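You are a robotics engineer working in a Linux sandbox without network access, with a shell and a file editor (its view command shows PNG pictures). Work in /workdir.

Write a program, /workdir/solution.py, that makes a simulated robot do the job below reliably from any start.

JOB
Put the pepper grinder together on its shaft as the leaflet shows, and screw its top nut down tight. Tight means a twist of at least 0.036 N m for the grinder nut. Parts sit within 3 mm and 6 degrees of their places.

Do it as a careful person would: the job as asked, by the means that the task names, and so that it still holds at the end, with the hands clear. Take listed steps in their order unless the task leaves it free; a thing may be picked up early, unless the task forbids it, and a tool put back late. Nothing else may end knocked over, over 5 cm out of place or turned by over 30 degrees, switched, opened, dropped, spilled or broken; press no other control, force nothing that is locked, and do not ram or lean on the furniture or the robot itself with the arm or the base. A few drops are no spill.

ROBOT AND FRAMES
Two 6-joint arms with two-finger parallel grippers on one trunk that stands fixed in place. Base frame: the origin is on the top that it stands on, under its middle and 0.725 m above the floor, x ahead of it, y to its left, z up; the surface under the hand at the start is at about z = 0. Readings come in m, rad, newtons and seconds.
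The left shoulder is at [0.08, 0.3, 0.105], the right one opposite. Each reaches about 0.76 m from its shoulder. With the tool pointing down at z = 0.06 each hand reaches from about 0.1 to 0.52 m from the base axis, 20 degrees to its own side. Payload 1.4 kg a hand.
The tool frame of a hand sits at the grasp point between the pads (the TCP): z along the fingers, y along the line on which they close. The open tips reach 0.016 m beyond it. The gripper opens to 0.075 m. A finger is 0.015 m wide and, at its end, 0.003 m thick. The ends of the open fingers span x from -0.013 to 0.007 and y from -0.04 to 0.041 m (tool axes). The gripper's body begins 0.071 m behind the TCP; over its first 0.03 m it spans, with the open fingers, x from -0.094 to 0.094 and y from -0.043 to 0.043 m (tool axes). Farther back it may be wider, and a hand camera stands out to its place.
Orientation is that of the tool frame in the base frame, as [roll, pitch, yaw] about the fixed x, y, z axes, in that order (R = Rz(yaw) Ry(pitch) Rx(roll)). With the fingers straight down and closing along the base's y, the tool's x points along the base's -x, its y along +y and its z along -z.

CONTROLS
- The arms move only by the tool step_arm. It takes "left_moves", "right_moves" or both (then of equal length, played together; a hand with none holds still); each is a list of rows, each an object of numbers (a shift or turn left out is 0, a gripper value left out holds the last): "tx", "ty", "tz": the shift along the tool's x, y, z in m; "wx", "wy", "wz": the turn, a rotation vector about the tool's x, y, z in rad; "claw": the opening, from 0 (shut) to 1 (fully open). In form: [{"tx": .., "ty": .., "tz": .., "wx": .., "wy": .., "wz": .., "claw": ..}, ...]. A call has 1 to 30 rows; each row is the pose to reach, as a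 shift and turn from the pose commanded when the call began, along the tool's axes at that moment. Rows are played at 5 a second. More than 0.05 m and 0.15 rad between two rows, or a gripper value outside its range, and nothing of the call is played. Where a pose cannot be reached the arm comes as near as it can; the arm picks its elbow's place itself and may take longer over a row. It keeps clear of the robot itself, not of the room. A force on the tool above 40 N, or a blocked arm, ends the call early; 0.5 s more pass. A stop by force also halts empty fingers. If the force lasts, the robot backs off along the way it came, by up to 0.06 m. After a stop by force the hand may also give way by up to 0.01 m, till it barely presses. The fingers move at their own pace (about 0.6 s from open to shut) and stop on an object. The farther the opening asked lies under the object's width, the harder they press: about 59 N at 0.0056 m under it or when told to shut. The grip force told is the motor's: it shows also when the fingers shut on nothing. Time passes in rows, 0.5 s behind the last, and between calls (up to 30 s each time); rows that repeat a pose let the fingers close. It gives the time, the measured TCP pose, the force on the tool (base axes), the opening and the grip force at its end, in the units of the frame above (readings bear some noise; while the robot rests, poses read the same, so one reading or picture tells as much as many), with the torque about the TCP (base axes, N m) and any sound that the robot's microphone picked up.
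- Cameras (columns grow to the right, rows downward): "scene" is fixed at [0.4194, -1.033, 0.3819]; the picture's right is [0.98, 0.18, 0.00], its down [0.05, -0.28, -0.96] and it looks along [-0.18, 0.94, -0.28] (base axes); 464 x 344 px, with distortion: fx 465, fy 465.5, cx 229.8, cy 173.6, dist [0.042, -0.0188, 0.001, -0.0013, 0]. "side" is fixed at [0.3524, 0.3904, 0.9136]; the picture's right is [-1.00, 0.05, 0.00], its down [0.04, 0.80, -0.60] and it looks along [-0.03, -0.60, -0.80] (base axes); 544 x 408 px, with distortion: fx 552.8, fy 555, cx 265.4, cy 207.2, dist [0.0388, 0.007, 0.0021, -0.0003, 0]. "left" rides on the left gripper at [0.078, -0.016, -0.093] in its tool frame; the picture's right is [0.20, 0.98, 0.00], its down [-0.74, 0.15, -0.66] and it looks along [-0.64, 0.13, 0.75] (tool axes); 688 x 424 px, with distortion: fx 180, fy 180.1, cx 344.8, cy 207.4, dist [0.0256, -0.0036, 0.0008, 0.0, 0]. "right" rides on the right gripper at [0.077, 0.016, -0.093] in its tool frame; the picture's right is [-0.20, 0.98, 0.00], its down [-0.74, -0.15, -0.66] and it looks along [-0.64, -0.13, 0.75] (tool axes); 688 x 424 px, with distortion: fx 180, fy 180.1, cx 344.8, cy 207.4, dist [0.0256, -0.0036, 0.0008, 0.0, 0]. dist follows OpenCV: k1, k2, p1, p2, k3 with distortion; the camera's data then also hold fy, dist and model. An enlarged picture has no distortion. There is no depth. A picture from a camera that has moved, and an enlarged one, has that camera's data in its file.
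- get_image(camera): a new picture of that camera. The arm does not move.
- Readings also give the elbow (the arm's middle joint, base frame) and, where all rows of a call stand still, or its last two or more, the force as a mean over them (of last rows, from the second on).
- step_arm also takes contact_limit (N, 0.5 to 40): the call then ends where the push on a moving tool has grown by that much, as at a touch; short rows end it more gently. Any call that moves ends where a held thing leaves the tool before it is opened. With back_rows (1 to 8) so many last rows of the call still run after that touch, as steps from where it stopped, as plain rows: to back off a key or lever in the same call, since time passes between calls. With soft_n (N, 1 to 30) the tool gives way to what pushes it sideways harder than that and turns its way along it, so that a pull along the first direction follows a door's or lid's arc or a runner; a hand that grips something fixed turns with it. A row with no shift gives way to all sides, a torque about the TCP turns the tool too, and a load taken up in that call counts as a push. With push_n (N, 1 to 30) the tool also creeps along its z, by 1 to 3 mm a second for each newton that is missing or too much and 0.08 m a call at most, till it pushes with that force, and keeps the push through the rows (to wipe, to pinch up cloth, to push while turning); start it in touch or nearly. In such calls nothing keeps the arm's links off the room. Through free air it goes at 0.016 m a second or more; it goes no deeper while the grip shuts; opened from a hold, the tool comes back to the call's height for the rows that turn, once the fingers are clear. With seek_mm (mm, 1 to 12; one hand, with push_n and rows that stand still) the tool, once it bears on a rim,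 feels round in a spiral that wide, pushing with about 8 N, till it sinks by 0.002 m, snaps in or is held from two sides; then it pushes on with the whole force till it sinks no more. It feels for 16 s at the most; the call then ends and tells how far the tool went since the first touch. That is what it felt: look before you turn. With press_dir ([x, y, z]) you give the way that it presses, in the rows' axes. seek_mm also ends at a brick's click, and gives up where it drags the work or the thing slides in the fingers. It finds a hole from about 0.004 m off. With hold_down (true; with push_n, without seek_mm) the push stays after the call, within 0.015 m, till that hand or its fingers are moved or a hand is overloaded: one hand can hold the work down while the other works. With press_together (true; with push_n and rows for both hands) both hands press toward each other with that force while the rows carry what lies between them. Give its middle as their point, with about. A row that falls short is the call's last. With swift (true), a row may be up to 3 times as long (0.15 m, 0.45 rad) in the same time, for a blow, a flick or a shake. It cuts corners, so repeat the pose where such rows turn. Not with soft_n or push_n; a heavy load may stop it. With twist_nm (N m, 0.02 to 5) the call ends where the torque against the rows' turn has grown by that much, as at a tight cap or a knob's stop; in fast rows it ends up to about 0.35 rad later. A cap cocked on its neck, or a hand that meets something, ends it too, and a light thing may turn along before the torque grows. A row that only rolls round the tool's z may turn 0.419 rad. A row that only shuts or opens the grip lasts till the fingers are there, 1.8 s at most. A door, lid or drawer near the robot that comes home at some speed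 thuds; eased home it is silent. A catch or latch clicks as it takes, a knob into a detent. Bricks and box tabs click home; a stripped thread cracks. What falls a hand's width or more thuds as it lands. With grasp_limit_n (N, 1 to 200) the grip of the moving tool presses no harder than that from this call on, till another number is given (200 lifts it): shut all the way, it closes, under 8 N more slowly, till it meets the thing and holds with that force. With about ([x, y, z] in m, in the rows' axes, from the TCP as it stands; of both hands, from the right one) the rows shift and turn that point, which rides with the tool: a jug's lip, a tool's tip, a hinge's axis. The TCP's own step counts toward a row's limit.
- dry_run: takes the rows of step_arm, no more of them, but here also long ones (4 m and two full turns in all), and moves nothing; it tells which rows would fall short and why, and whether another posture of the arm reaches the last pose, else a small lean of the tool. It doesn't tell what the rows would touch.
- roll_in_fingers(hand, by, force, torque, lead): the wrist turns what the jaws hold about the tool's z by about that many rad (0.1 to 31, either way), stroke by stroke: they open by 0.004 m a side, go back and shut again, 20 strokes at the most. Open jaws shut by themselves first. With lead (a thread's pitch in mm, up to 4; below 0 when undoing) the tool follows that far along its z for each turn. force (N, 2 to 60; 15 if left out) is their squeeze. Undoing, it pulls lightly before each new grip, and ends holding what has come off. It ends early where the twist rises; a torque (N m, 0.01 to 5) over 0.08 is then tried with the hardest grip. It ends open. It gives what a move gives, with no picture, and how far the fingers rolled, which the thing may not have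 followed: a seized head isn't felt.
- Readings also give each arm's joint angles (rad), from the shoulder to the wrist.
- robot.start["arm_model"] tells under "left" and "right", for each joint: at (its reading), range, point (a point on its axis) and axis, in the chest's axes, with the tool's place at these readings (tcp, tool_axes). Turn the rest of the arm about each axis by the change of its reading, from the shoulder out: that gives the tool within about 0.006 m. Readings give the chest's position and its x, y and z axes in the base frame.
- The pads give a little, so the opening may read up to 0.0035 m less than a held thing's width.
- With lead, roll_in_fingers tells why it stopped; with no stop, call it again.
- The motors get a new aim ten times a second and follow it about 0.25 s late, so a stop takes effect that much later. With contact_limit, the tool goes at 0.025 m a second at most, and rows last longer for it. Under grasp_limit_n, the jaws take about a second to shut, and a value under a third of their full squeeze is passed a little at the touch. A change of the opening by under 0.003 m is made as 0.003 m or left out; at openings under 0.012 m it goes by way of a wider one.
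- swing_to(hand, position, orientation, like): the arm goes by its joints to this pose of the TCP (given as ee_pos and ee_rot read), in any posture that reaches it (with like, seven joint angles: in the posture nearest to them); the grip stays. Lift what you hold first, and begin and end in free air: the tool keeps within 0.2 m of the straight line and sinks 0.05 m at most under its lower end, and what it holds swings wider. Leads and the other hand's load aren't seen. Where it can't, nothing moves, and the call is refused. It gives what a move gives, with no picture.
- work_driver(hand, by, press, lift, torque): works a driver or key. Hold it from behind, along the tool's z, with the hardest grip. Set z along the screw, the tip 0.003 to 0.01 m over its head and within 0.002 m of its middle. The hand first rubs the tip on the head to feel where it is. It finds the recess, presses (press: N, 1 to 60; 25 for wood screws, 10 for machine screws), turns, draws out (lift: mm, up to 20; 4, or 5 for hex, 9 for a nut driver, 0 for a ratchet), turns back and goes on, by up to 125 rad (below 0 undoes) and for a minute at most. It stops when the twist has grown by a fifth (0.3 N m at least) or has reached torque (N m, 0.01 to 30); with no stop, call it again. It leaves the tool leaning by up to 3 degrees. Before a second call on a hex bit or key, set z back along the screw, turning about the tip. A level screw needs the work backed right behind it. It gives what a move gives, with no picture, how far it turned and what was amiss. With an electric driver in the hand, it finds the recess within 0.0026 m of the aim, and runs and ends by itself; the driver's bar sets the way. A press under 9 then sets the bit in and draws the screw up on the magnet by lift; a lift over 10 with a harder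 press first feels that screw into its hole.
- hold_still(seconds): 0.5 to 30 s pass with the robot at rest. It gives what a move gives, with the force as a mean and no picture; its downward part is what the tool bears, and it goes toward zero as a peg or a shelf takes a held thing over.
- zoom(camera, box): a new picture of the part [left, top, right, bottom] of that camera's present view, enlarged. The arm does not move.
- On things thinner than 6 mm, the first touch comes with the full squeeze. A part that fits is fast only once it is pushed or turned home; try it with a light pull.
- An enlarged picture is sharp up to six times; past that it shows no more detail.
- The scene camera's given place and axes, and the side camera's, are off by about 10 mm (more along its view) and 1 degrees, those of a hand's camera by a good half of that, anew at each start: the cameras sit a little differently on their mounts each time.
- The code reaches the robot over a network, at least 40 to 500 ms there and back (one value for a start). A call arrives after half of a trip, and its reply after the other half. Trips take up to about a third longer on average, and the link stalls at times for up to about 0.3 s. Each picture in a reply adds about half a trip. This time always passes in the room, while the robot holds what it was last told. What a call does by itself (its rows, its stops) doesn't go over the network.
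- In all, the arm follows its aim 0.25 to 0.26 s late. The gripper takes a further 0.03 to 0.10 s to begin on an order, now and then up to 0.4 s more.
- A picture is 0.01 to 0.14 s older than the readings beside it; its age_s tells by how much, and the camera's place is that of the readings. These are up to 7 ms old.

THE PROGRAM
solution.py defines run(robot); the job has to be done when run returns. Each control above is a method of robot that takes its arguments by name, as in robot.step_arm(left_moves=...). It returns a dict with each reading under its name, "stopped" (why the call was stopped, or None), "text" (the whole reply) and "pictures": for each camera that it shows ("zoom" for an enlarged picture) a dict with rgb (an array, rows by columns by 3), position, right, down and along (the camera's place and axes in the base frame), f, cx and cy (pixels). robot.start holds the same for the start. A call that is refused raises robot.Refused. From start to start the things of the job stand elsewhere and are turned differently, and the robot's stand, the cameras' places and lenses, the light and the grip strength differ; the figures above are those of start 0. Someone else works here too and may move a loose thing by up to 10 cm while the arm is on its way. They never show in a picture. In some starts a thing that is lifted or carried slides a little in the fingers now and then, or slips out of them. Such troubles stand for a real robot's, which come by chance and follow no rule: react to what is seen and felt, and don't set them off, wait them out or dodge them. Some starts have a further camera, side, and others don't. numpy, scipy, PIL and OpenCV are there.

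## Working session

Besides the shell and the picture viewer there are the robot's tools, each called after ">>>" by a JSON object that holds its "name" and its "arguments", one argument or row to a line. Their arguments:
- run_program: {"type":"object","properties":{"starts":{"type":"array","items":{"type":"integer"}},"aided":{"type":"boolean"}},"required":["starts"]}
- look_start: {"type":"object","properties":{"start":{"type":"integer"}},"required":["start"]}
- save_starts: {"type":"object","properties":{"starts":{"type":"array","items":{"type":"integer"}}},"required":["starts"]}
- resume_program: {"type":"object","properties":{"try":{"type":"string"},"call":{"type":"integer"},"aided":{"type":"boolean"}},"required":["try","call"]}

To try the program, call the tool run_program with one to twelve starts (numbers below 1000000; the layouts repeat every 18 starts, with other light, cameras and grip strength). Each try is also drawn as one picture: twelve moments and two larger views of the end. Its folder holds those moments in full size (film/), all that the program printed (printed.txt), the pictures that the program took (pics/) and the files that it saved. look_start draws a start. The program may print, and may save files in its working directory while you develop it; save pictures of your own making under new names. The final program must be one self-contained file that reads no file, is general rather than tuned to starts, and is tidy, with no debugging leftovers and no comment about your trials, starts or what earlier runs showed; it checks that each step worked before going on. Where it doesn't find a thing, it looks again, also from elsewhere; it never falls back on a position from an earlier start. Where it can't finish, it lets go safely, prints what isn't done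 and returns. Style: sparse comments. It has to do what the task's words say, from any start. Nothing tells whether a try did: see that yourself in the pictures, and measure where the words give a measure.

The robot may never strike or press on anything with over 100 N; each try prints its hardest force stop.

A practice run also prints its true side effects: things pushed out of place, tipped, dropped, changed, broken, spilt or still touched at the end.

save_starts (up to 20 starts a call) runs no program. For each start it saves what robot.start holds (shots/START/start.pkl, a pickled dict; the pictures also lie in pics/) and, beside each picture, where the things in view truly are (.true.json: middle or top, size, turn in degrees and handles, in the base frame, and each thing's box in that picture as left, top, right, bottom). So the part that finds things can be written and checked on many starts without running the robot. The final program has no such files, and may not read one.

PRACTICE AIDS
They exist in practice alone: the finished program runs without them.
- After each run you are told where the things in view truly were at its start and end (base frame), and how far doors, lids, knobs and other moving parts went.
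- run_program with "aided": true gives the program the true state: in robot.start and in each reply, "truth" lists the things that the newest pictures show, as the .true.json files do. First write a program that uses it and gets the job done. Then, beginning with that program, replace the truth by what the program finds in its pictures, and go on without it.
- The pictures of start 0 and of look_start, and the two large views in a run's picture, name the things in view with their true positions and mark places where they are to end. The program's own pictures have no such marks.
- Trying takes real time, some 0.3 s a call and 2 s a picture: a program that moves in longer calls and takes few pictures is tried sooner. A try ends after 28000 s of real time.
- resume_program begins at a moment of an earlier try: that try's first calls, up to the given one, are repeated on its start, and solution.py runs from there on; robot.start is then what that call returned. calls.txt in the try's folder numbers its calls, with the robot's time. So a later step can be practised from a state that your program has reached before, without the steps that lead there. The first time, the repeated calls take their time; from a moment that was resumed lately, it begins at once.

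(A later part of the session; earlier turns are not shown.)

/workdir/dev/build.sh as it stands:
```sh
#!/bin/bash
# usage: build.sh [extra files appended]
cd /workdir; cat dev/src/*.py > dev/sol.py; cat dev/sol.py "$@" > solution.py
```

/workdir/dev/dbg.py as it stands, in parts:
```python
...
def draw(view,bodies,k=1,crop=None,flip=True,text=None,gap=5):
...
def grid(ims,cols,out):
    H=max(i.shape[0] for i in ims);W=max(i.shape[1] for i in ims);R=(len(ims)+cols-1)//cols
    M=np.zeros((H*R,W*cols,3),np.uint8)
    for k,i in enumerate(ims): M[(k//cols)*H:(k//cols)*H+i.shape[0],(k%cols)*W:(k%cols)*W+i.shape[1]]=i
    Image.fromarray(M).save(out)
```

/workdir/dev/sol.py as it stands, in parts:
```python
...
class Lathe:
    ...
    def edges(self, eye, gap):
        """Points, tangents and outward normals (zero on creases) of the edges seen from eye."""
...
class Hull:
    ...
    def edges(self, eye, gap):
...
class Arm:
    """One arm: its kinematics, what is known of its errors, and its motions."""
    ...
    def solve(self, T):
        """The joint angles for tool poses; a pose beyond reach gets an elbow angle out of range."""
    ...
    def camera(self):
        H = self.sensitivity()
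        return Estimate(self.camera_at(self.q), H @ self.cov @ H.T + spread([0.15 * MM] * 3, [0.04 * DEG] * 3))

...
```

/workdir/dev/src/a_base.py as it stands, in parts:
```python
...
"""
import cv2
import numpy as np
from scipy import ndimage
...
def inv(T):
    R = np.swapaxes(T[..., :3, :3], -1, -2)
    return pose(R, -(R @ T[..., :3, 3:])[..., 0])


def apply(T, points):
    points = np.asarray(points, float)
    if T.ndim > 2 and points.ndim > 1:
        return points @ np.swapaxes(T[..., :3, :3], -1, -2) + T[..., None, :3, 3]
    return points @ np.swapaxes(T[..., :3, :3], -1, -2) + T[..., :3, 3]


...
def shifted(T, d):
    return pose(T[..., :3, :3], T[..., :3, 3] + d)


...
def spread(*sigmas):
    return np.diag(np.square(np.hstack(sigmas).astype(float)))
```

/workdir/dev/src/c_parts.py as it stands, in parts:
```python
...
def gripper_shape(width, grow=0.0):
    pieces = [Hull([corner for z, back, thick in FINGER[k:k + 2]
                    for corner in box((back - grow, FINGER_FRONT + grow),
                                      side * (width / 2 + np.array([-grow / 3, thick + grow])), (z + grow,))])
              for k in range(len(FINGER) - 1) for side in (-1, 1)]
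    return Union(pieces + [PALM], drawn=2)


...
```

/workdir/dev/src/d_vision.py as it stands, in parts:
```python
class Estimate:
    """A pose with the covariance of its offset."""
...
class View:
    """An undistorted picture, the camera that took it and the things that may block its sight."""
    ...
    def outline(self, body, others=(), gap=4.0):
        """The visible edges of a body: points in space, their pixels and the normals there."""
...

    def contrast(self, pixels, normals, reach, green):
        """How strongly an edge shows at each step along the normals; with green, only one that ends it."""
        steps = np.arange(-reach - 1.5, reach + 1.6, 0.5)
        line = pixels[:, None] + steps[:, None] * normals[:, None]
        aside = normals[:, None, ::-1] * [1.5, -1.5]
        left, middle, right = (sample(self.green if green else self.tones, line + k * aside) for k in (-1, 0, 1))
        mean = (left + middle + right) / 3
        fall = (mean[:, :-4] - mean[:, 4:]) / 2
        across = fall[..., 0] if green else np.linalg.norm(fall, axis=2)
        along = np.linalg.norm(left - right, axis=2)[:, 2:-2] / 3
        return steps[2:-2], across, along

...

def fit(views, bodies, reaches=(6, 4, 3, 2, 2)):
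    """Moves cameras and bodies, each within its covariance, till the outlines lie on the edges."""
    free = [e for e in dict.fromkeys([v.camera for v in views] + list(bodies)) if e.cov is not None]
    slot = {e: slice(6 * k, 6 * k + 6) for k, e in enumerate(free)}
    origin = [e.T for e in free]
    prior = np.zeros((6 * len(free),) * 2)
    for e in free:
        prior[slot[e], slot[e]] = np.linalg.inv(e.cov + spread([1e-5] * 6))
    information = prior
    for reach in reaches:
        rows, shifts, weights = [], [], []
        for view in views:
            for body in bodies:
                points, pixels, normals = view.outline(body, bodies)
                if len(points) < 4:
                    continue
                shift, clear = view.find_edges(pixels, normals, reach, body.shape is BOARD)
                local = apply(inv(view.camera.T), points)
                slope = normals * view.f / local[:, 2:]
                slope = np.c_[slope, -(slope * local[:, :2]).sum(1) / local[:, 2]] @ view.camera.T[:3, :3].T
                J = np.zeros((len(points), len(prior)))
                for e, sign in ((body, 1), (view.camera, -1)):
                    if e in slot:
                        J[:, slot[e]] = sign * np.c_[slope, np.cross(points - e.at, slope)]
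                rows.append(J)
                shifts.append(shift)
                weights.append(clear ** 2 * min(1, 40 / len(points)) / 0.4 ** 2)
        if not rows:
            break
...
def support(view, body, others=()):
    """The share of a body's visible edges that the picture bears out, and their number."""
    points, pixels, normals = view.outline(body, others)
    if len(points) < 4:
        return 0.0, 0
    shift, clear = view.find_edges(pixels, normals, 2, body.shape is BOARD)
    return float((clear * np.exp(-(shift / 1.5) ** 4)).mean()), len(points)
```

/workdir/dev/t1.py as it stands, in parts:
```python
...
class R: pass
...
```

View /workdir/dev/m.png

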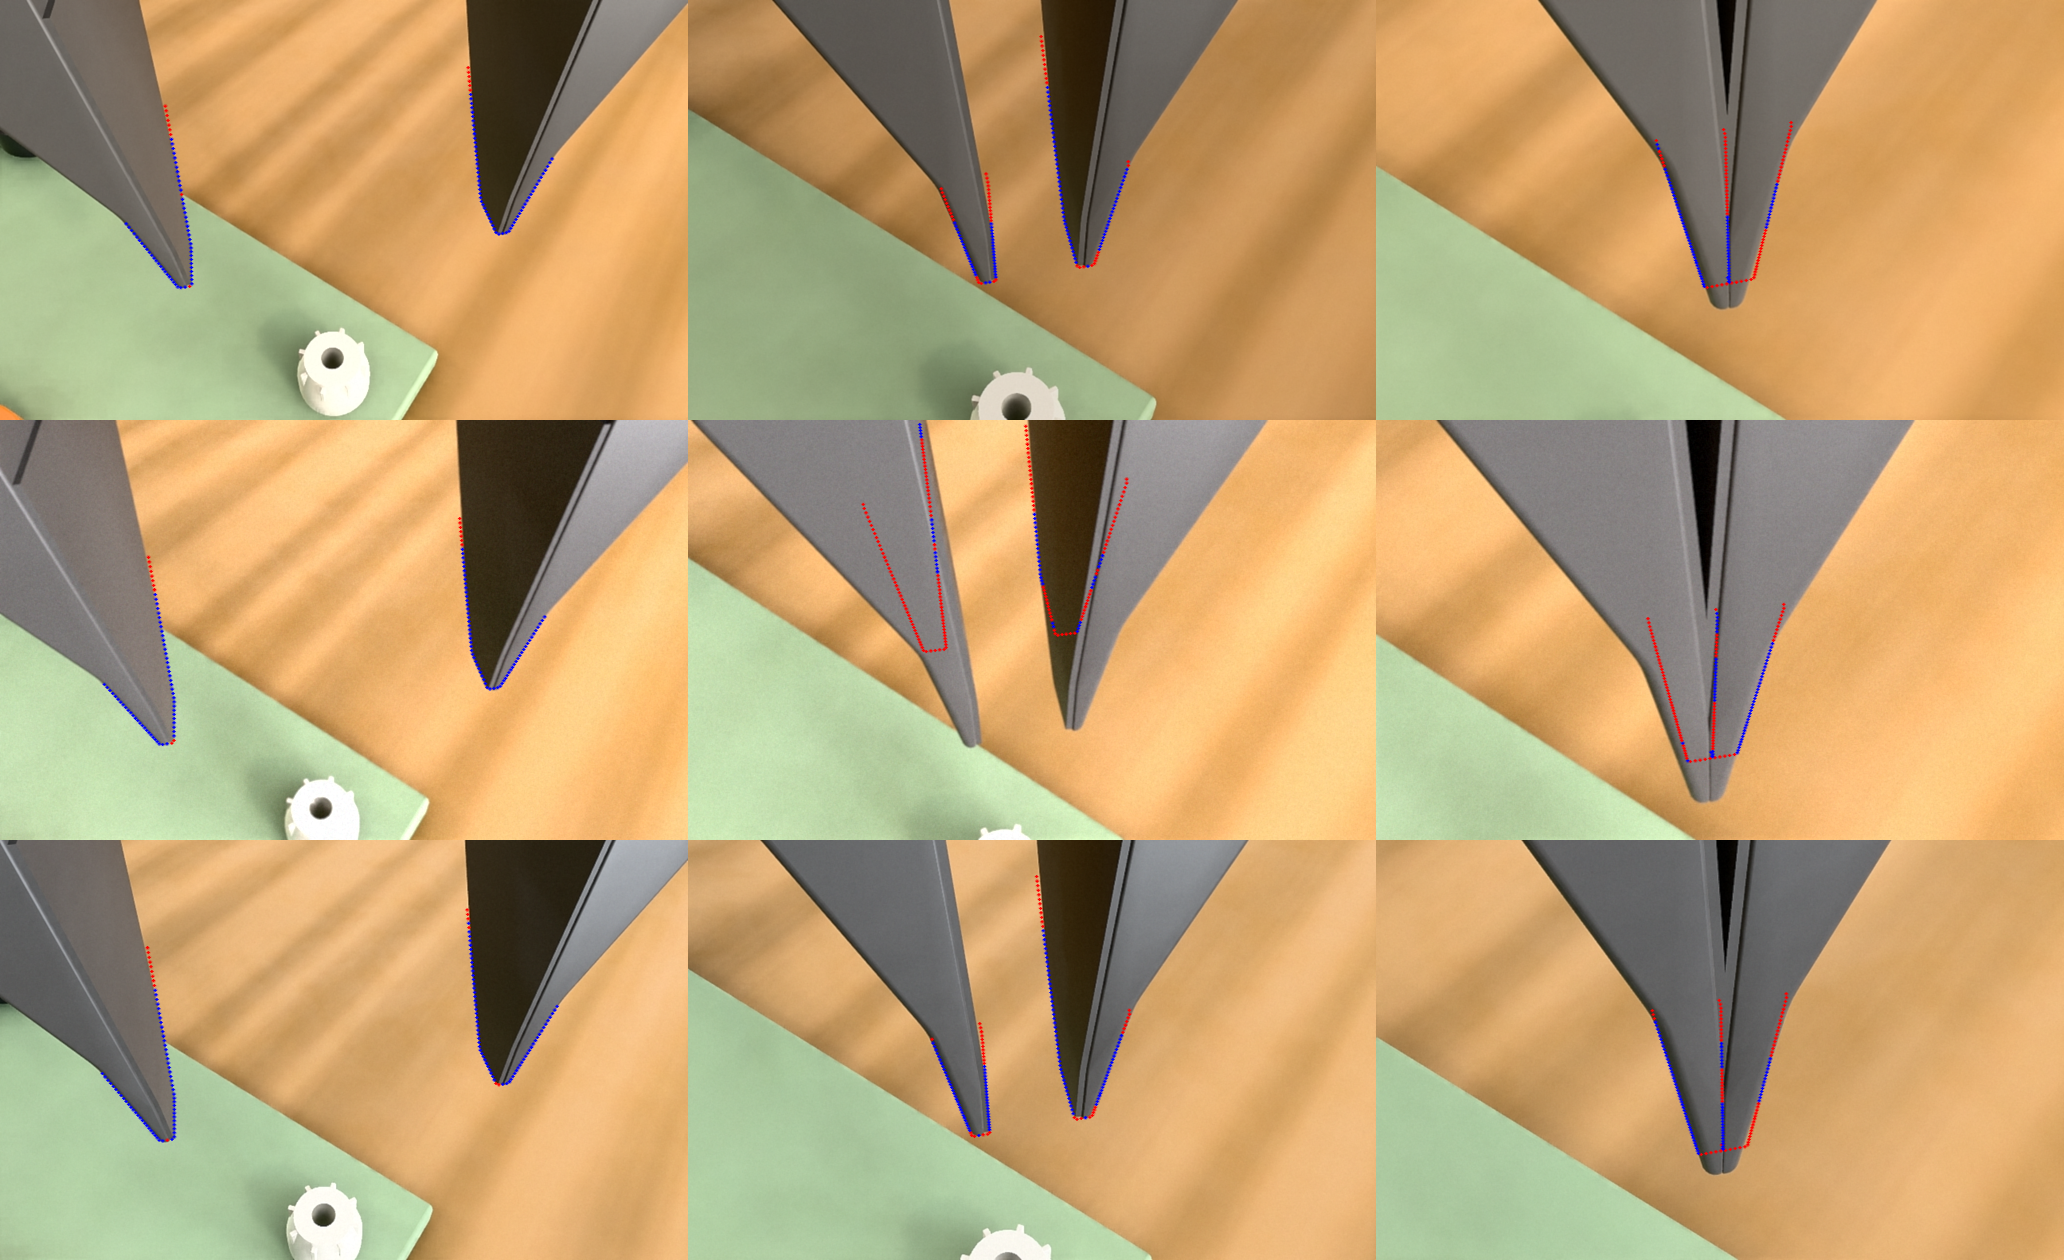

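```bash
cd /workdir; cat runs/007_start0/calls.txt | head -30; cat dev/exp1.py | head -60; cat runs/005_start0/printed.txt | head -70
```

```text
1 1.4 s step_arm
2 2.6 s step_arm
3 2.6 s zoom
4 2.8 s zoom
5 4.1 s step_arm
6 5.7 s step_arm
7 6.7 s step_arm
8 8.5 s step_arm
9 8.6 s get_image
10 8.8 s zoom
11 10.4 s step_arm
12 10.5 s get_image
13 10.8 s zoom
14 12.6 s step_arm
15 14.2 s step_arm
16 15.7 s step_arm
17 15.8 s get_image
18 16.1 s zoom
19 17.6 s step_arm
20 17.7 s get_image
21 18.0 s zoom
22 19.8 s step_arm
23 21.4 s step_arm
24 23.2 s step_arm
25 23.2 s get_image
26 23.5 s zoom
27 25.1 s step_arm
28 25.2 s get_image
29 25.4 s zoom
30 27.2 s step_arm
import pickle, time
LOG=[]
def run(robot):
    st=robot.start; side='right'
    K=Kin(st,side)
    cmd=[None]
    def log(tag,r):
        T=pose_of(r,side); q=q_of(r,side)
        qc=K.ik(cmd[0],q)[0] if cmd[0] is not None else q
        print(tag,'t',r['clock'],'pos',T[:3,3],'err mm',np.round((T[:3,3]-cmd[0][:3,3])*1e3,1),'dq mrad',np.round((q-qc)*1e3),'F',r[side+'_force'],r[side+'_wrist_torque'],'fkerr',np.round((K.fk(q)[:3,3]-T[:3,3])*1e3,1),r['stopped'])
        LOG.append((tag,cmd[0].copy(),{k:v for k,v in r.items() if k not in('pictures',)}))
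    def go(T,tag,n=None,**kw):
        D=np.linalg.inv(cmd[0])@T; t=D[:3,3]; w=logr(D[:3,:3])
        n=n or int(max(1,np.ceil(max(np.linalg.norm(t)/.03,np.linalg.norm(w)/.12))))
        rows=[dict(zip(['tx','ty','tz','wx','wy','wz'],map(float,np.r_[t,w]*(i+1)/n))) for i in range(n)]
        r=robot.step_arm(**{side+'_moves':rows},**kw); cmd[0]=T.copy(); log(tag,r); return r
    T=T_(tool_R(0,.6),[.40,-.3,.17])
    r=robot.swing_to(hand=side,position=T[:3,3].tolist(),orientation=Rot.from_matrix(T[:3,:3]).as_euler('xyz').tolist()); cmd[0]=T.copy(); log('swing',r); print(r['text']); print(list(r['pictures'].keys()) if 'pictures' in r else None)
    r=robot.hold_still(seconds=1); log('hold',r); print(r['text'])
    r=robot.dry_run(right_moves=[{'tx':-.05},{'tx':-.3},{'wy':.5},{'wz':2.5}]); print(r)
    for ax in range(3):
        for d in [2,2,2,2,2,2,-2,-2,-2,-2,-2,-2,-2,-2]:
            T=cmd[0].copy(); T[ax,3]+=d*1e-3; r=go(T,f'ax{ax} {d}')
    print(r['text'], list(r.get('pictures',{}).keys()))
    r=robot.hold_still(seconds=3); log('hold',r)
    for ax in range(3):
        for d in [40,-80,40]:
            T=cmd[0].copy(); T[ax,3]+=d*1e-3; r=go(T,f'ax{ax} {d}')
            r=robot.hold_still(seconds=1); log('hold',r)
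    pickle.dump(LOG,open('log.pkl','wb'))
swing t 1.1 pos [ 0.3999 -0.2993  0.1701] err mm [-0.1  0.7  0.1] dq mrad [ 3. -2.  3. -1.  3.  3.] F [3.6, 0.6, 3.3] [0.02, 0.06, -0.01] fkerr [-0.5 -0.1 -0.4] None
clock: 1.1
left_ee_pos: [0.3983, 0.2978, 0.131]
left_ee_rot: [-3.138, 0.002, -3.14]
left_force: [-0.3, -0.9, -1.4]
left_wrist_torque: [-0.01, 0.02, 0.01]
left_width: 0.0749
left_finger_force: 0.0
left_joint angles: [0.003, 0.435, 0.0, 1.269, 1.436, 1.567, 0.007]
left_elbow: [0.1908, 0.2989, 0.344]
right_ee_pos: [0.3999, -0.2993, 0.1701]
right_ee_rot: [-3.14, 0.6, -3.141]
right_force: [3.6, 0.6, 3.3]
right_wrist_torque: [0.02, 0.06, -0.01]
right_width: 0.0749
right_finger_force: 0.0
right_joint angles: [0.003, -0.117, 0.0, 1.826, 0.833, 1.574, 0.003]
right_elbow: [0.049, -0.2997, 0.367]
chest position: [0.0001, -0.0, 0.105]
chest axes: [[1.0, 0.0, 0.0], [0.0, 1.0, 0.0], [0.0, 0.0, 1.0]]
[]
hold t 2.8 pos [ 0.4    -0.3     0.1698] err mm [ 0.   0.  -0.2] dq mrad [ 2.  0.  3. -1.  2.  3.] F [-1.0, -0.2, -0.2] [0.03, -0.01, 0.02] fkerr [-0.4  0.5 -0.8] None
clock: 2.8
left_ee_pos: [0.3983, 0.2979, 0.131]
left_ee_rot: [-3.138, 0.002, -3.14]
left_force: [1.1, -0.6, 0.5]
left_mean force: [-0.07, -0.26, -0.08]
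left_wrist_torque: [0.04, 0.02, -0.04]
left_width: 0.0749
left_finger_force: 0.1
left_joint angles: [0.003, 0.435, 0.0, 1.269, 1.436, 1.567, 0.007]
left_elbow: [0.1908, 0.2989, 0.344]
right_ee_pos: [0.4, -0.3, 0.1698]
right_ee_rot: [3.142, 0.6, 3.14]
right_force: [-1.0, -0.2, -0.2]
right_mean force: [-1.36, 0.67, -1.06]
right_wrist_torque: [0.03, -0.01, 0.02]
right_width: 0.0749
right_finger_force: 0.0
right_joint angles: [0.002, -0.115, 0.0, 1.826, 0.833, 1.573, 0.003]
right_elbow: [0.049, -0.2997, 0.367]
chest position: [0.0001, -0.0, 0.105]
chest axes: [[1.0, 0.0, 0.0], [0.0, 1.0, 0.0], [0.0, 0.0, 1.0]]
{'stopped': None, 'text': 'right hand would fall short: row 2, 3, 4 (row 2: joint 4 at its end (1 is at the shoulder); short by 0.14 m and 0.0 rad; no clear posture reaches the last pose from here; it does with the tool turned by [0.436, -0.07, 0.297] rad about the base axes)', 'right hand would fall short': 'row 2, 3, 4 (row 2: joint 4 at its end (1 is at the shoulder); short by 0.14 m and 0.0 rad; no clear posture reaches the last pose from here; it does with the tool turned by [0.436, -0.07, 0.297] rad about the base axes)', 'truth': [{'name': 'grinding cone', 'centre': [0.371, -0.392, 0.022], 'size': [0.024, 0.024, 0.019], 'yaw': 109.0, 'tilt': 0, 'foot_top_z': [0.012, 0.031]}, {'name': 'grinding ring', 'centre': [0.518, -0.272, 0.021], 'size': [0.038, 0.038, 0.017], 'yaw': 83.0, 'tilt': 0, 'foot_top_z': [0.012, 0.029]}, {'name': 'grinder barrel', 'centre': [0.255, -0.075, 0.05], 'size': [0.052, 0.052, 0.075], 'yaw': 110.0, 'tilt': 0, 'foot_top_z': [0.012, 0.087]}, {'name': 'shaft guide', 'centre': [0.356, -0.278, 0.02], 'size': [0.048, 0.048, 0.016], 'yaw': -123.0, 'tilt': 0, 'foot_top_z': [0.012, 0.028]}, {'name': 'drive collar', 'centre': [0.374, -0.042, 0.02],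 'size': [0.016, 0.016, 0.016], 'yaw': -102.0, 'tilt': 0, 'foot_top_z': [0.012, 0.028]}, {'name': 'grinder head', 'centre': [0.438, -0.18, 0.028], 'size': [0.052, 0.052, 0.031], 'yaw': -60.0, 'tilt': 0, 'foot_top_z': [0.012, 0.043]}, {'name': 'grinder nut', 'centre': [0.281, -0.32, 0.021], 'size': [0.018, 0.018, 0.017], 'yaw': -179.0, 'tilt': 0, 'foot_top_z': [0.012, 0.029]}, {'name': 'grinder foot', 'centre': [0.332, -0.163, 0.08], 'size': [0.058, 0.058, 0.136], 'yaw': -45.0, 'tilt': 0, 'foot_top_z': [0.012, 0.148]}, {'name': 'grinder board', 'centre': [0.325, -0.17, 0.006], 'size': [0.44, 0.3, 0.012], 'yaw': -45.0, 'tilt': 0, 'foot_top_z': [0.0, 0.012]}, {'name': 'utility room door lever', 'centre': [0.416, 0.549, 0.296], 'handles': [[0.38, 0.625, 0.297]], 'moves': 'turns', 'axis': [-0.73, 0.68, 0.0], 'pivot': [0.375, 0.534, 0.295], 'now': -0.0, 'shut_open': [0.0, 40.0]}, {'name': 'grinder leaflet', 'centre': [0.537, 0.018, 0.133], 'size': [0.42, 0.193, 0.265], 'yaw': -47.0, 'tilt': 0, 'foot_top_z': [0.0, 0.265]}], 'pictures': {}}
ax0 2 t 3.6 pos [ 0.4018 -0.2994  0.171 ] err mm [-0.2  0.6  1. ] dq mrad [ 3. -2. -2.  0.  2.  3.] F [-2.9, -0.2, -1.2] [0.01, -0.04, 0.0] fkerr [0.3 0.2 0.3] None
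ax0 2 t 4.4 pos [ 0.4032 -0.2997  0.1698] err mm [-0.8  0.3 -0.2] dq mrad [ 2. -3.  2.  1.  2.  2.] F [-2.3, 0.0, -2.1] [0.01, 0.03, 0.0] fkerr [-0.1  0.1  0.3] None
ax0 2 t 5.2 pos [ 0.4043 -0.2988  0.1694] err mm [-1.7  1.2 -0.6] dq mrad [ 3. -5.  5.  2.  2.  3.] F [-1.4, 0.6, -1.3] [0.02, 0.01, -0.02] fkerr [-0.1 -0.4  0.5] None
ax0 2 t 6.0 pos [ 0.4068 -0.2991  0.1701] err mm [-1.2  0.9  0.1] dq mrad [ 3. -4.  3.  1.  2.  3.] F [-3.0, -0.9, -1.1] [-0.01, -0.01, 0.0] fkerr [ 0.2 -0.1  0.2] None
ax0 2 t 6.8 pos [ 0.4088 -0.2986  0.1698] err mm [-1.2  1.4 -0.2] dq mrad [ 3. -3.  3.  1.  2.  3.] F [-3.2, -1.1, -1.8] [0.01, 0.05, 0.02] fkerr [ 0.2 -0.6 -0. ] None
ax0 2 t 7.6 pos [ 0.4116 -0.2988  0.1707] err mm [-0.4  1.2  0.7] dq mrad [ 3. -2. -0.  2.  2.  3.] F [-2.9, 0.4, -2.2] [0.0, -0.03, 0.0] fkerr [-0.1 -0.4 -0. ] None
ax0 -2 t 8.3 pos [ 0.4111 -0.2988  0.1709] err mm [1.1 1.2 0.9] dq mrad [ 3.  4. -5.  1.  2.  3.] F [0.9, -0.5, 0.9] [0.0, -0.01, 0.0] fkerr [-0.  -0.4 -0.6] None
ax0 -2 t 9.1 pos [ 0.4101 -0.2994  0.1711] err mm [2.1 0.6 1.1] dq mrad [ 3.  6. -9.  1.  2.  3.] F [2.8, -0.3, 0.9] [0.03, -0.03, 0.0] fkerr [-0.   0.2  0.1] None
ax0 -2 t 9.9 pos [ 0.4074 -0.2994  0.1699] err mm [ 1.4  0.6 -0.1] dq mrad [ 2.  6. -5.  2.  2.  2.] F [2.4, 0.3, 2.5] [0.05, 0.03, -0.03] fkerr [-0.5 -0.2 -0.1] None
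ax0 -2 t 10.7 pos [ 0.4043 -0.2992  0.1693] err mm [ 0.3  0.8 -0.7] dq mrad [ 2.  4. -2.  1.  2.  3.] F [1.7, -0.2, 1.4] [0.0, 0.05, 0.01] fkerr [ 0.1 -0.3 -0.1] None
ax0 -2 t 11.5 pos [ 0.4029 -0.2993  0.1691] err mm [ 0.9  0.7 -0.9] dq mrad [ 3.  7. -4.  0.  2.  3.] F [2.8, -0.1, 1.3] [-0.02, 0.03, 0.0] fkerr [ 0.2  0.1 -0. ] None
ax0 -2 t 12.3 pos [ 0.4015 -0.3003  0.1701] err mm [ 1.5 -0.3  0.1] dq mrad [ 0.  5. -4. -1.  2.  2.] F [2.8, 1.1, 0.9] [-0.01, 0.01, 0.0] fkerr [-0.2  0.  -0.2] None
ax0 -2 t 13.1 pos [ 0.3987 -0.2995  0.17  ] err mm [0.7 0.5 0. ] dq mrad [ 2.  3. -1. -2.  2.  2.] F [1.6, -0.2, 2.4] [-0.01, -0.04, 0.01] fkerr [-0.  -0.1 -0.4] None
ax0 -2 t 13.9 pos [ 0.3964 -0.3003  0.1698] err mm [ 0.4 -0.3 -0.2] dq mrad [ 0.  1.  2. -3.  2.  2.] F [2.6, 0.9, 0.7] [0.0, -0.03, 0.01] fkerr [-0.1  0.  -0.5] None
ax1 2 t 14.7 pos [ 0.3955 -0.2984  0.1698] err mm [-0.5 -0.4 -0.2] dq mrad [-0. -3.  4. -3. -1. -3.] F [-0.9, -1.1, -0.4] [0.02, -0.03, 0.02] fkerr [0.1 0.4 0.1] None
ax1 2 t 15.5 pos [ 0.3955 -0.2971  0.1697] err mm [-0.5 -1.1 -0.3] dq mrad [-2. -3.  4. -3. -1. -5.] F [0.5, -0.2, 0.2] [0.03, -0.01, -0.02] fkerr [0.1 0.3 0.2] None
ax1 2 t 16.2 pos [ 0.396  -0.2946  0.17  ] err mm [ 0.  -0.6  0. ] dq mrad [-3. -1.  4. -3. -2. -4.] F [2.1, -1.5, 1.5] [-0.02, 0.02, 0.07] fkerr [-0.3 -0.1 -0.8] None
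ax1 2 t 17.0 pos [ 0.3961 -0.2924  0.1697] err mm [ 0.1 -0.4 -0.3] dq mrad [-1.  1.  2. -3. -2. -3.] F [-2.2, -1.1, -1.3] [-0.01, 0.03, 0.04] fkerr [ 0.1  0.4 -0.4] None
ax1 2 t 17.8 pos [ 0.3962 -0.2898  0.1696] err mm [ 0.2  0.2 -0.4] dq mrad [ 1.  0.  2. -3. -1. -2.] F [-1.5, -0.6, -2.1] [-0.01, -0.02, 0.08] fkerr [-0.   0.3 -0.3] None
ax1 2 t 18.6 pos [ 0.396  -0.2879  0.1698] err mm [ 0.   0.1 -0.2] dq mrad [ 1.  0.  3. -3. -2. -2.] F [0.6, -1.2, -0.3] [0.0, 0.0, 0.04] fkerr [ 0.1  0.5 -0.5] None
ax1 -2 t 19.4 pos [ 0.3956 -0.2894  0.1697] err mm [-0.4  0.6 -0.3] dq mrad [ 2. -2.  4. -3.  1.  1.] F [2.2, -0.4, 0.9] [0.02, 0.02, -0.04] fkerr [ 0.   0.  -0.5] None
ax1 -2 t 20.2 pos [ 0.3954 -0.2914  0.1697] err mm [-0.6  0.6 -0.3] dq mrad [ 2. -3.  4. -3.  3.  4.] F [-2.2, 1.8, -2.0] [-0.01, -0.03, -0.1] fkerr [ 0.2 -0.1  0.2] None
ax1 -2 t 21.0 pos [ 0.3954 -0.2939  0.1696] err mm [-0.6  0.1 -0.4] dq mrad [ 2. -3.  4. -3.  4.  5.] F [-2.2, 0.8, -1.3] [0.02, -0.02, -0.05] fkerr [0.2 0.3 0.3] None
ax1 -2 t 21.8 pos [ 0.3954 -0.2955  0.1696] err mm [-0.6  0.5 -0.4] dq mrad [ 3. -3.  4. -3.  6.  5.] F [-0.4, 0.1, -0.7] [-0.06, 0.0, -0.04] fkerr [ 0.2 -0.4  0.3] None
ax1 -2 t 22.6 pos [ 0.3952 -0.298   0.1697] err mm [-0.8  0.  -0.3] dq mrad [ 3. -3.  5. -3.  5.  4.] F [2.9, 1.1, 0.3] [0.01, 0.03, -0.05] fkerr [ 0.3  0.3 -0.2] None
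ax1 -2 t 23.3 pos [ 0.3953 -0.2996  0.1695] err mm [-0.7  0.4 -0.5] dq mrad [ 3. -3.  5. -3.  5.  5.] F [-0.3, 0.5, -0.5] [0.0, 0.01, -0.04] fkerr [ 0.2 -0.   0. ] None
```

```bash
cd /workdir; python - <<'EOF'
p='dev/src/d_vision.py'; s=open(p).read()
s=s.replace('''    def contrast(self, pixels''','''    def slopes(self, points, normals):
        """How far each point's pixel goes along its normal as the point moves along the world's axes."""
        local = apply(inv(self.camera.T), points)
        slope = normals * self.f / local[:, 2:]
        return np.c_[slope, -(slope * local[:, :2]).sum(1) / local[:, 2]] @ self.camera.T[:3, :3].T

    @cached_property
    def edge_maps(self):
        """For eight directions, how clear an edge lies near each pixel."""
        gx, gy = (cv2.Sobel(self.tones, cv2.CV_32F, k, 1 - k, scale=1 / 8) for k in (1, 0))
        xx, xy, yy = (cv2.GaussianBlur((a * b).sum(2), (0, 0), 0.7) for a, b in ((gx, gx), (gx, gy), (gy, gy)))
        turns = np.arange(8, dtype=np.float32) * np.pi / 8
        across = [np.sqrt(np.abs(xx * np.cos(a) ** 2 + xy * np.sin(2 * a) + yy * np.sin(a) ** 2)) for a in turns]
        net = [np.maximum(across[k] - 2 * across[k - 4] - 0.002, 0) for k in range(8)]
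        return np.array([cv2.GaussianBlur(cv2.dilate(n / (n + 0.012), np.ones((3, 3))), (0, 0), 1.0) for n in net])

    def contrast(self, pixels''')
s=s.replace('''                local = apply(inv(view.camera.T), points)
                slope = normals * view.f / local[:, 2:]
                slope = np.c_[slope, -(slope * local[:, :2]).sum(1) / local[:, 2]] @ view.camera.T[:3, :3].T
''','''                slope = view.slopes(points, normals)
''')
s=s.replace('''def fit(views, bodies, reaches=(6, 4, 3, 2, 2)):''','''def search(view, body, others=()):
    """Shifts a body, within its covariance, to where its outline lies best on the picture's edges."""
    points, pixels, normals = view.outline(body, others)
    if len(points) < 8:
        return
    J = view.slopes(np.tile(points.mean(0), (2, 1)), np.eye(2))
    play = J @ body.cov[:3, :3] @ J.T + np.eye(2)
    reach = int(min(3 * np.sqrt(play.diagonal().max()), 150))
    maps = np.pad(view.edge_maps, ((0, 0), (reach, reach), (reach, reach)))
    bins = np.round(np.arctan2(normals[:, 1], normals[:, 0]) * 8 / np.pi).astype(int) % 8
    score = sum(maps[k, y:y + 2 * reach + 1, x:x + 2 * reach + 1]
                for k, (x, y) in zip(bins, np.round(pixels).astype(int))) / len(bins)
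    shifts = np.dstack(np.meshgrid(*[np.arange(-reach, reach + 1)] * 2))
    score -= 0.01 * ((shifts @ np.linalg.inv(play)) * shifts).sum(2)
    best = shifts[np.unravel_index(score.argmax(), score.shape)]
    body.T = shifted(body.T, body.cov[:3, :3] @ J.T @ np.linalg.solve(play, best))


def fit(views, bodies, reaches=(6, 4, 3, 2, 2), others=()):''')
s=s.replace("view.outline(body, bodies)\n","view.outline(body, (*bodies, *others))\n")
open(p,'w').write(s)
p='dev/src/a_base.py'; s=open(p).read()
s=s.replace("import cv2\n","from functools import cached_property\n\nimport cv2\n")
open(p,'w').write(s)
EOF
dev/build.sh dev/kin.py dev/xlib.py dev/exp3.py
cat > dev/t5.py <<'EOF'
from t1 import *
ims=[]
for i in range(18):
    r=R(); r.start=pickle.load(open(f'shots/{i}/start.pkl','rb'))
    for s in('left','right'):
        a=Arm(r,s); v=View(a.lens,Estimate(a.mount)); t=time.time()
        G=Estimate(np.eye(4),spread([.004]*3,[1e-4]*3),gripper_shape(a.width)); search(v,G); fit([v],[G],(4,3,2,2,2)); print(i,s,G.at*1e3,np.sqrt(np.diag(G.cov))[:3]*1e3,support(v,G),round(time.time()-t,2))
        ims.append(dbg.draw(v,[G],k=2,crop=([0,0,0],160),gap=3))
dbg.grid(ims[:18],6,'dev/m.png')
EOF
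python dev/t5.py
```

```text
0 left [ 5.829 -1.645  3.106] [0.204 0.082 0.405] (0.7162619809623761, 56) 0.1
0 right [-1.912  0.146 -3.565] [0.151 0.073 0.317] (0.8726461350926343, 56) 0.05
1 left [-7.586  0.153 -1.157] [0.359 0.103 0.508] (0.6428270304524523, 52) 0.04
1 right [-10.119   2.507   1.532] [0.169 0.078 0.323] (0.8907457486156045, 52) 0.04
2 left [-2.484 -7.152 -0.697] [0.23  0.101 0.483] (0.6256372627309269, 56) 0.04
2 right [ 3.857 -1.702  4.421] [0.135 0.073 0.316] (0.8977336730987039, 56) 0.04
3 left [-2.548  1.697  8.273] [0.181 0.087 0.479] (0.739908544234188, 52) 0.05
3 right [0.642 2.618 0.965] [0.137 0.073 0.318] (0.8904172887582769, 56) 0.05
4 left [-4.246  2.917 -1.353] [0.218 0.082 0.596] (0.6181169177403998, 56) 0.05
4 right [-4.    -7.854  7.127] [0.167 0.08  0.35 ] (0.8810455247913015, 52) 0.04
5 left [ 4.535  4.791 -3.845] [0.182 0.091 0.487] (0.5845584790506099, 56) 0.08
5 right [ 4.946 -0.924  1.869] [0.131 0.068 0.32 ] (0.8657597303149149, 56) 0.05
6 left [-0.031  0.95   1.426] [0.141 0.085 0.354] (0.8687790369209493, 56) 0.09
6 right [-1.213 -2.305 -7.97 ] [0.179 0.082 0.355] (0.7966698338478727, 56) 0.05
7 left [ 4.692 -4.274 -7.194] [0.12  0.061 0.247] (0.904559624264948, 60) 0.05
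7 right [ 3.758  5.222 -7.247] [0.133 0.065 0.248] (0.9104725280143231, 60) 0.04
8 left [-3.949  1.114 -9.641] [0.344 0.107 0.552] (0.5399622705962119, 56) 0.04
8 right [-2.545 -1.692 -0.678] [0.148 0.073 0.352] (0.878826502715342, 56) 0.05
9 left [ -0.12   -0.6   -10.921] [0.149 0.073 0.302] (0.8173636809246037, 60) 0.05
9 right [-5.122  0.981 -2.273] [0.169 0.074 0.375] (0.8583372327351729, 56) 0.04
10 left [-3.795 -2.995 -5.296] [0.64  0.211 1.038] (0.42089132335297375, 56) 0.05
10 right [-0.94   1.951 -6.306] [0.161 0.074 0.312] (0.8123309930546107, 56) 0.05
11 left [ 2.979  1.777 -5.373] [0.142 0.075 0.321] (0.8893045282044431, 56) 0.04
11 right [0.118 5.258 0.796] [0.226 0.162 0.542] (0.5492238421844375, 56) 0.04
12 left [-0.284  0.889  0.821] [0.241 0.086 0.413] (0.6663872284874106, 56) 0.04
12 right [-5.675  0.557 -2.692] [0.158 0.086 0.348] (0.8307002622031623, 56) 0.05
13 left [-0.09  -0.041 -4.696] [0.166 0.076 0.377] (0.8178600213231972, 56) 0.05
13 right [0.494 4.442 1.197] [0.147 0.081 0.361] (0.8434141842834058, 56) 0.05
14 left [ 6.84   1.836 -4.16 ] [0.135 0.067 0.313] (0.8944728256136417, 58) 0.04
14 right [-2.398  3.799 -4.741] [0.164 0.073 0.393] (0.7938907891676076, 56) 0.04
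15 left [ 1.459 -0.308 -3.782] [0.138 0.068 0.308] (0.8705898797265851, 56) 0.05
15 right [2.931 1.361 1.158] [0.134 0.078 0.311] (0.8345113884253106, 56) 0.05
16 left [ 0.671  3.458 -3.912] [0.193 0.076 0.468] (0.7407809217957679, 56) 0.05
16 right [-1.861 -2.994  3.399] [0.175 0.086 0.345] (0.8265932990031138, 52) 0.05
17 left [-2.08   2.365 -1.737] [0.152 0.084 0.36 ] (0.8446399558078094, 56) 0.04
17 right [-0.831 -0.138 -0.594] [0.147 0.07  0.378] (0.8386716091243712, 56) 0.05
```

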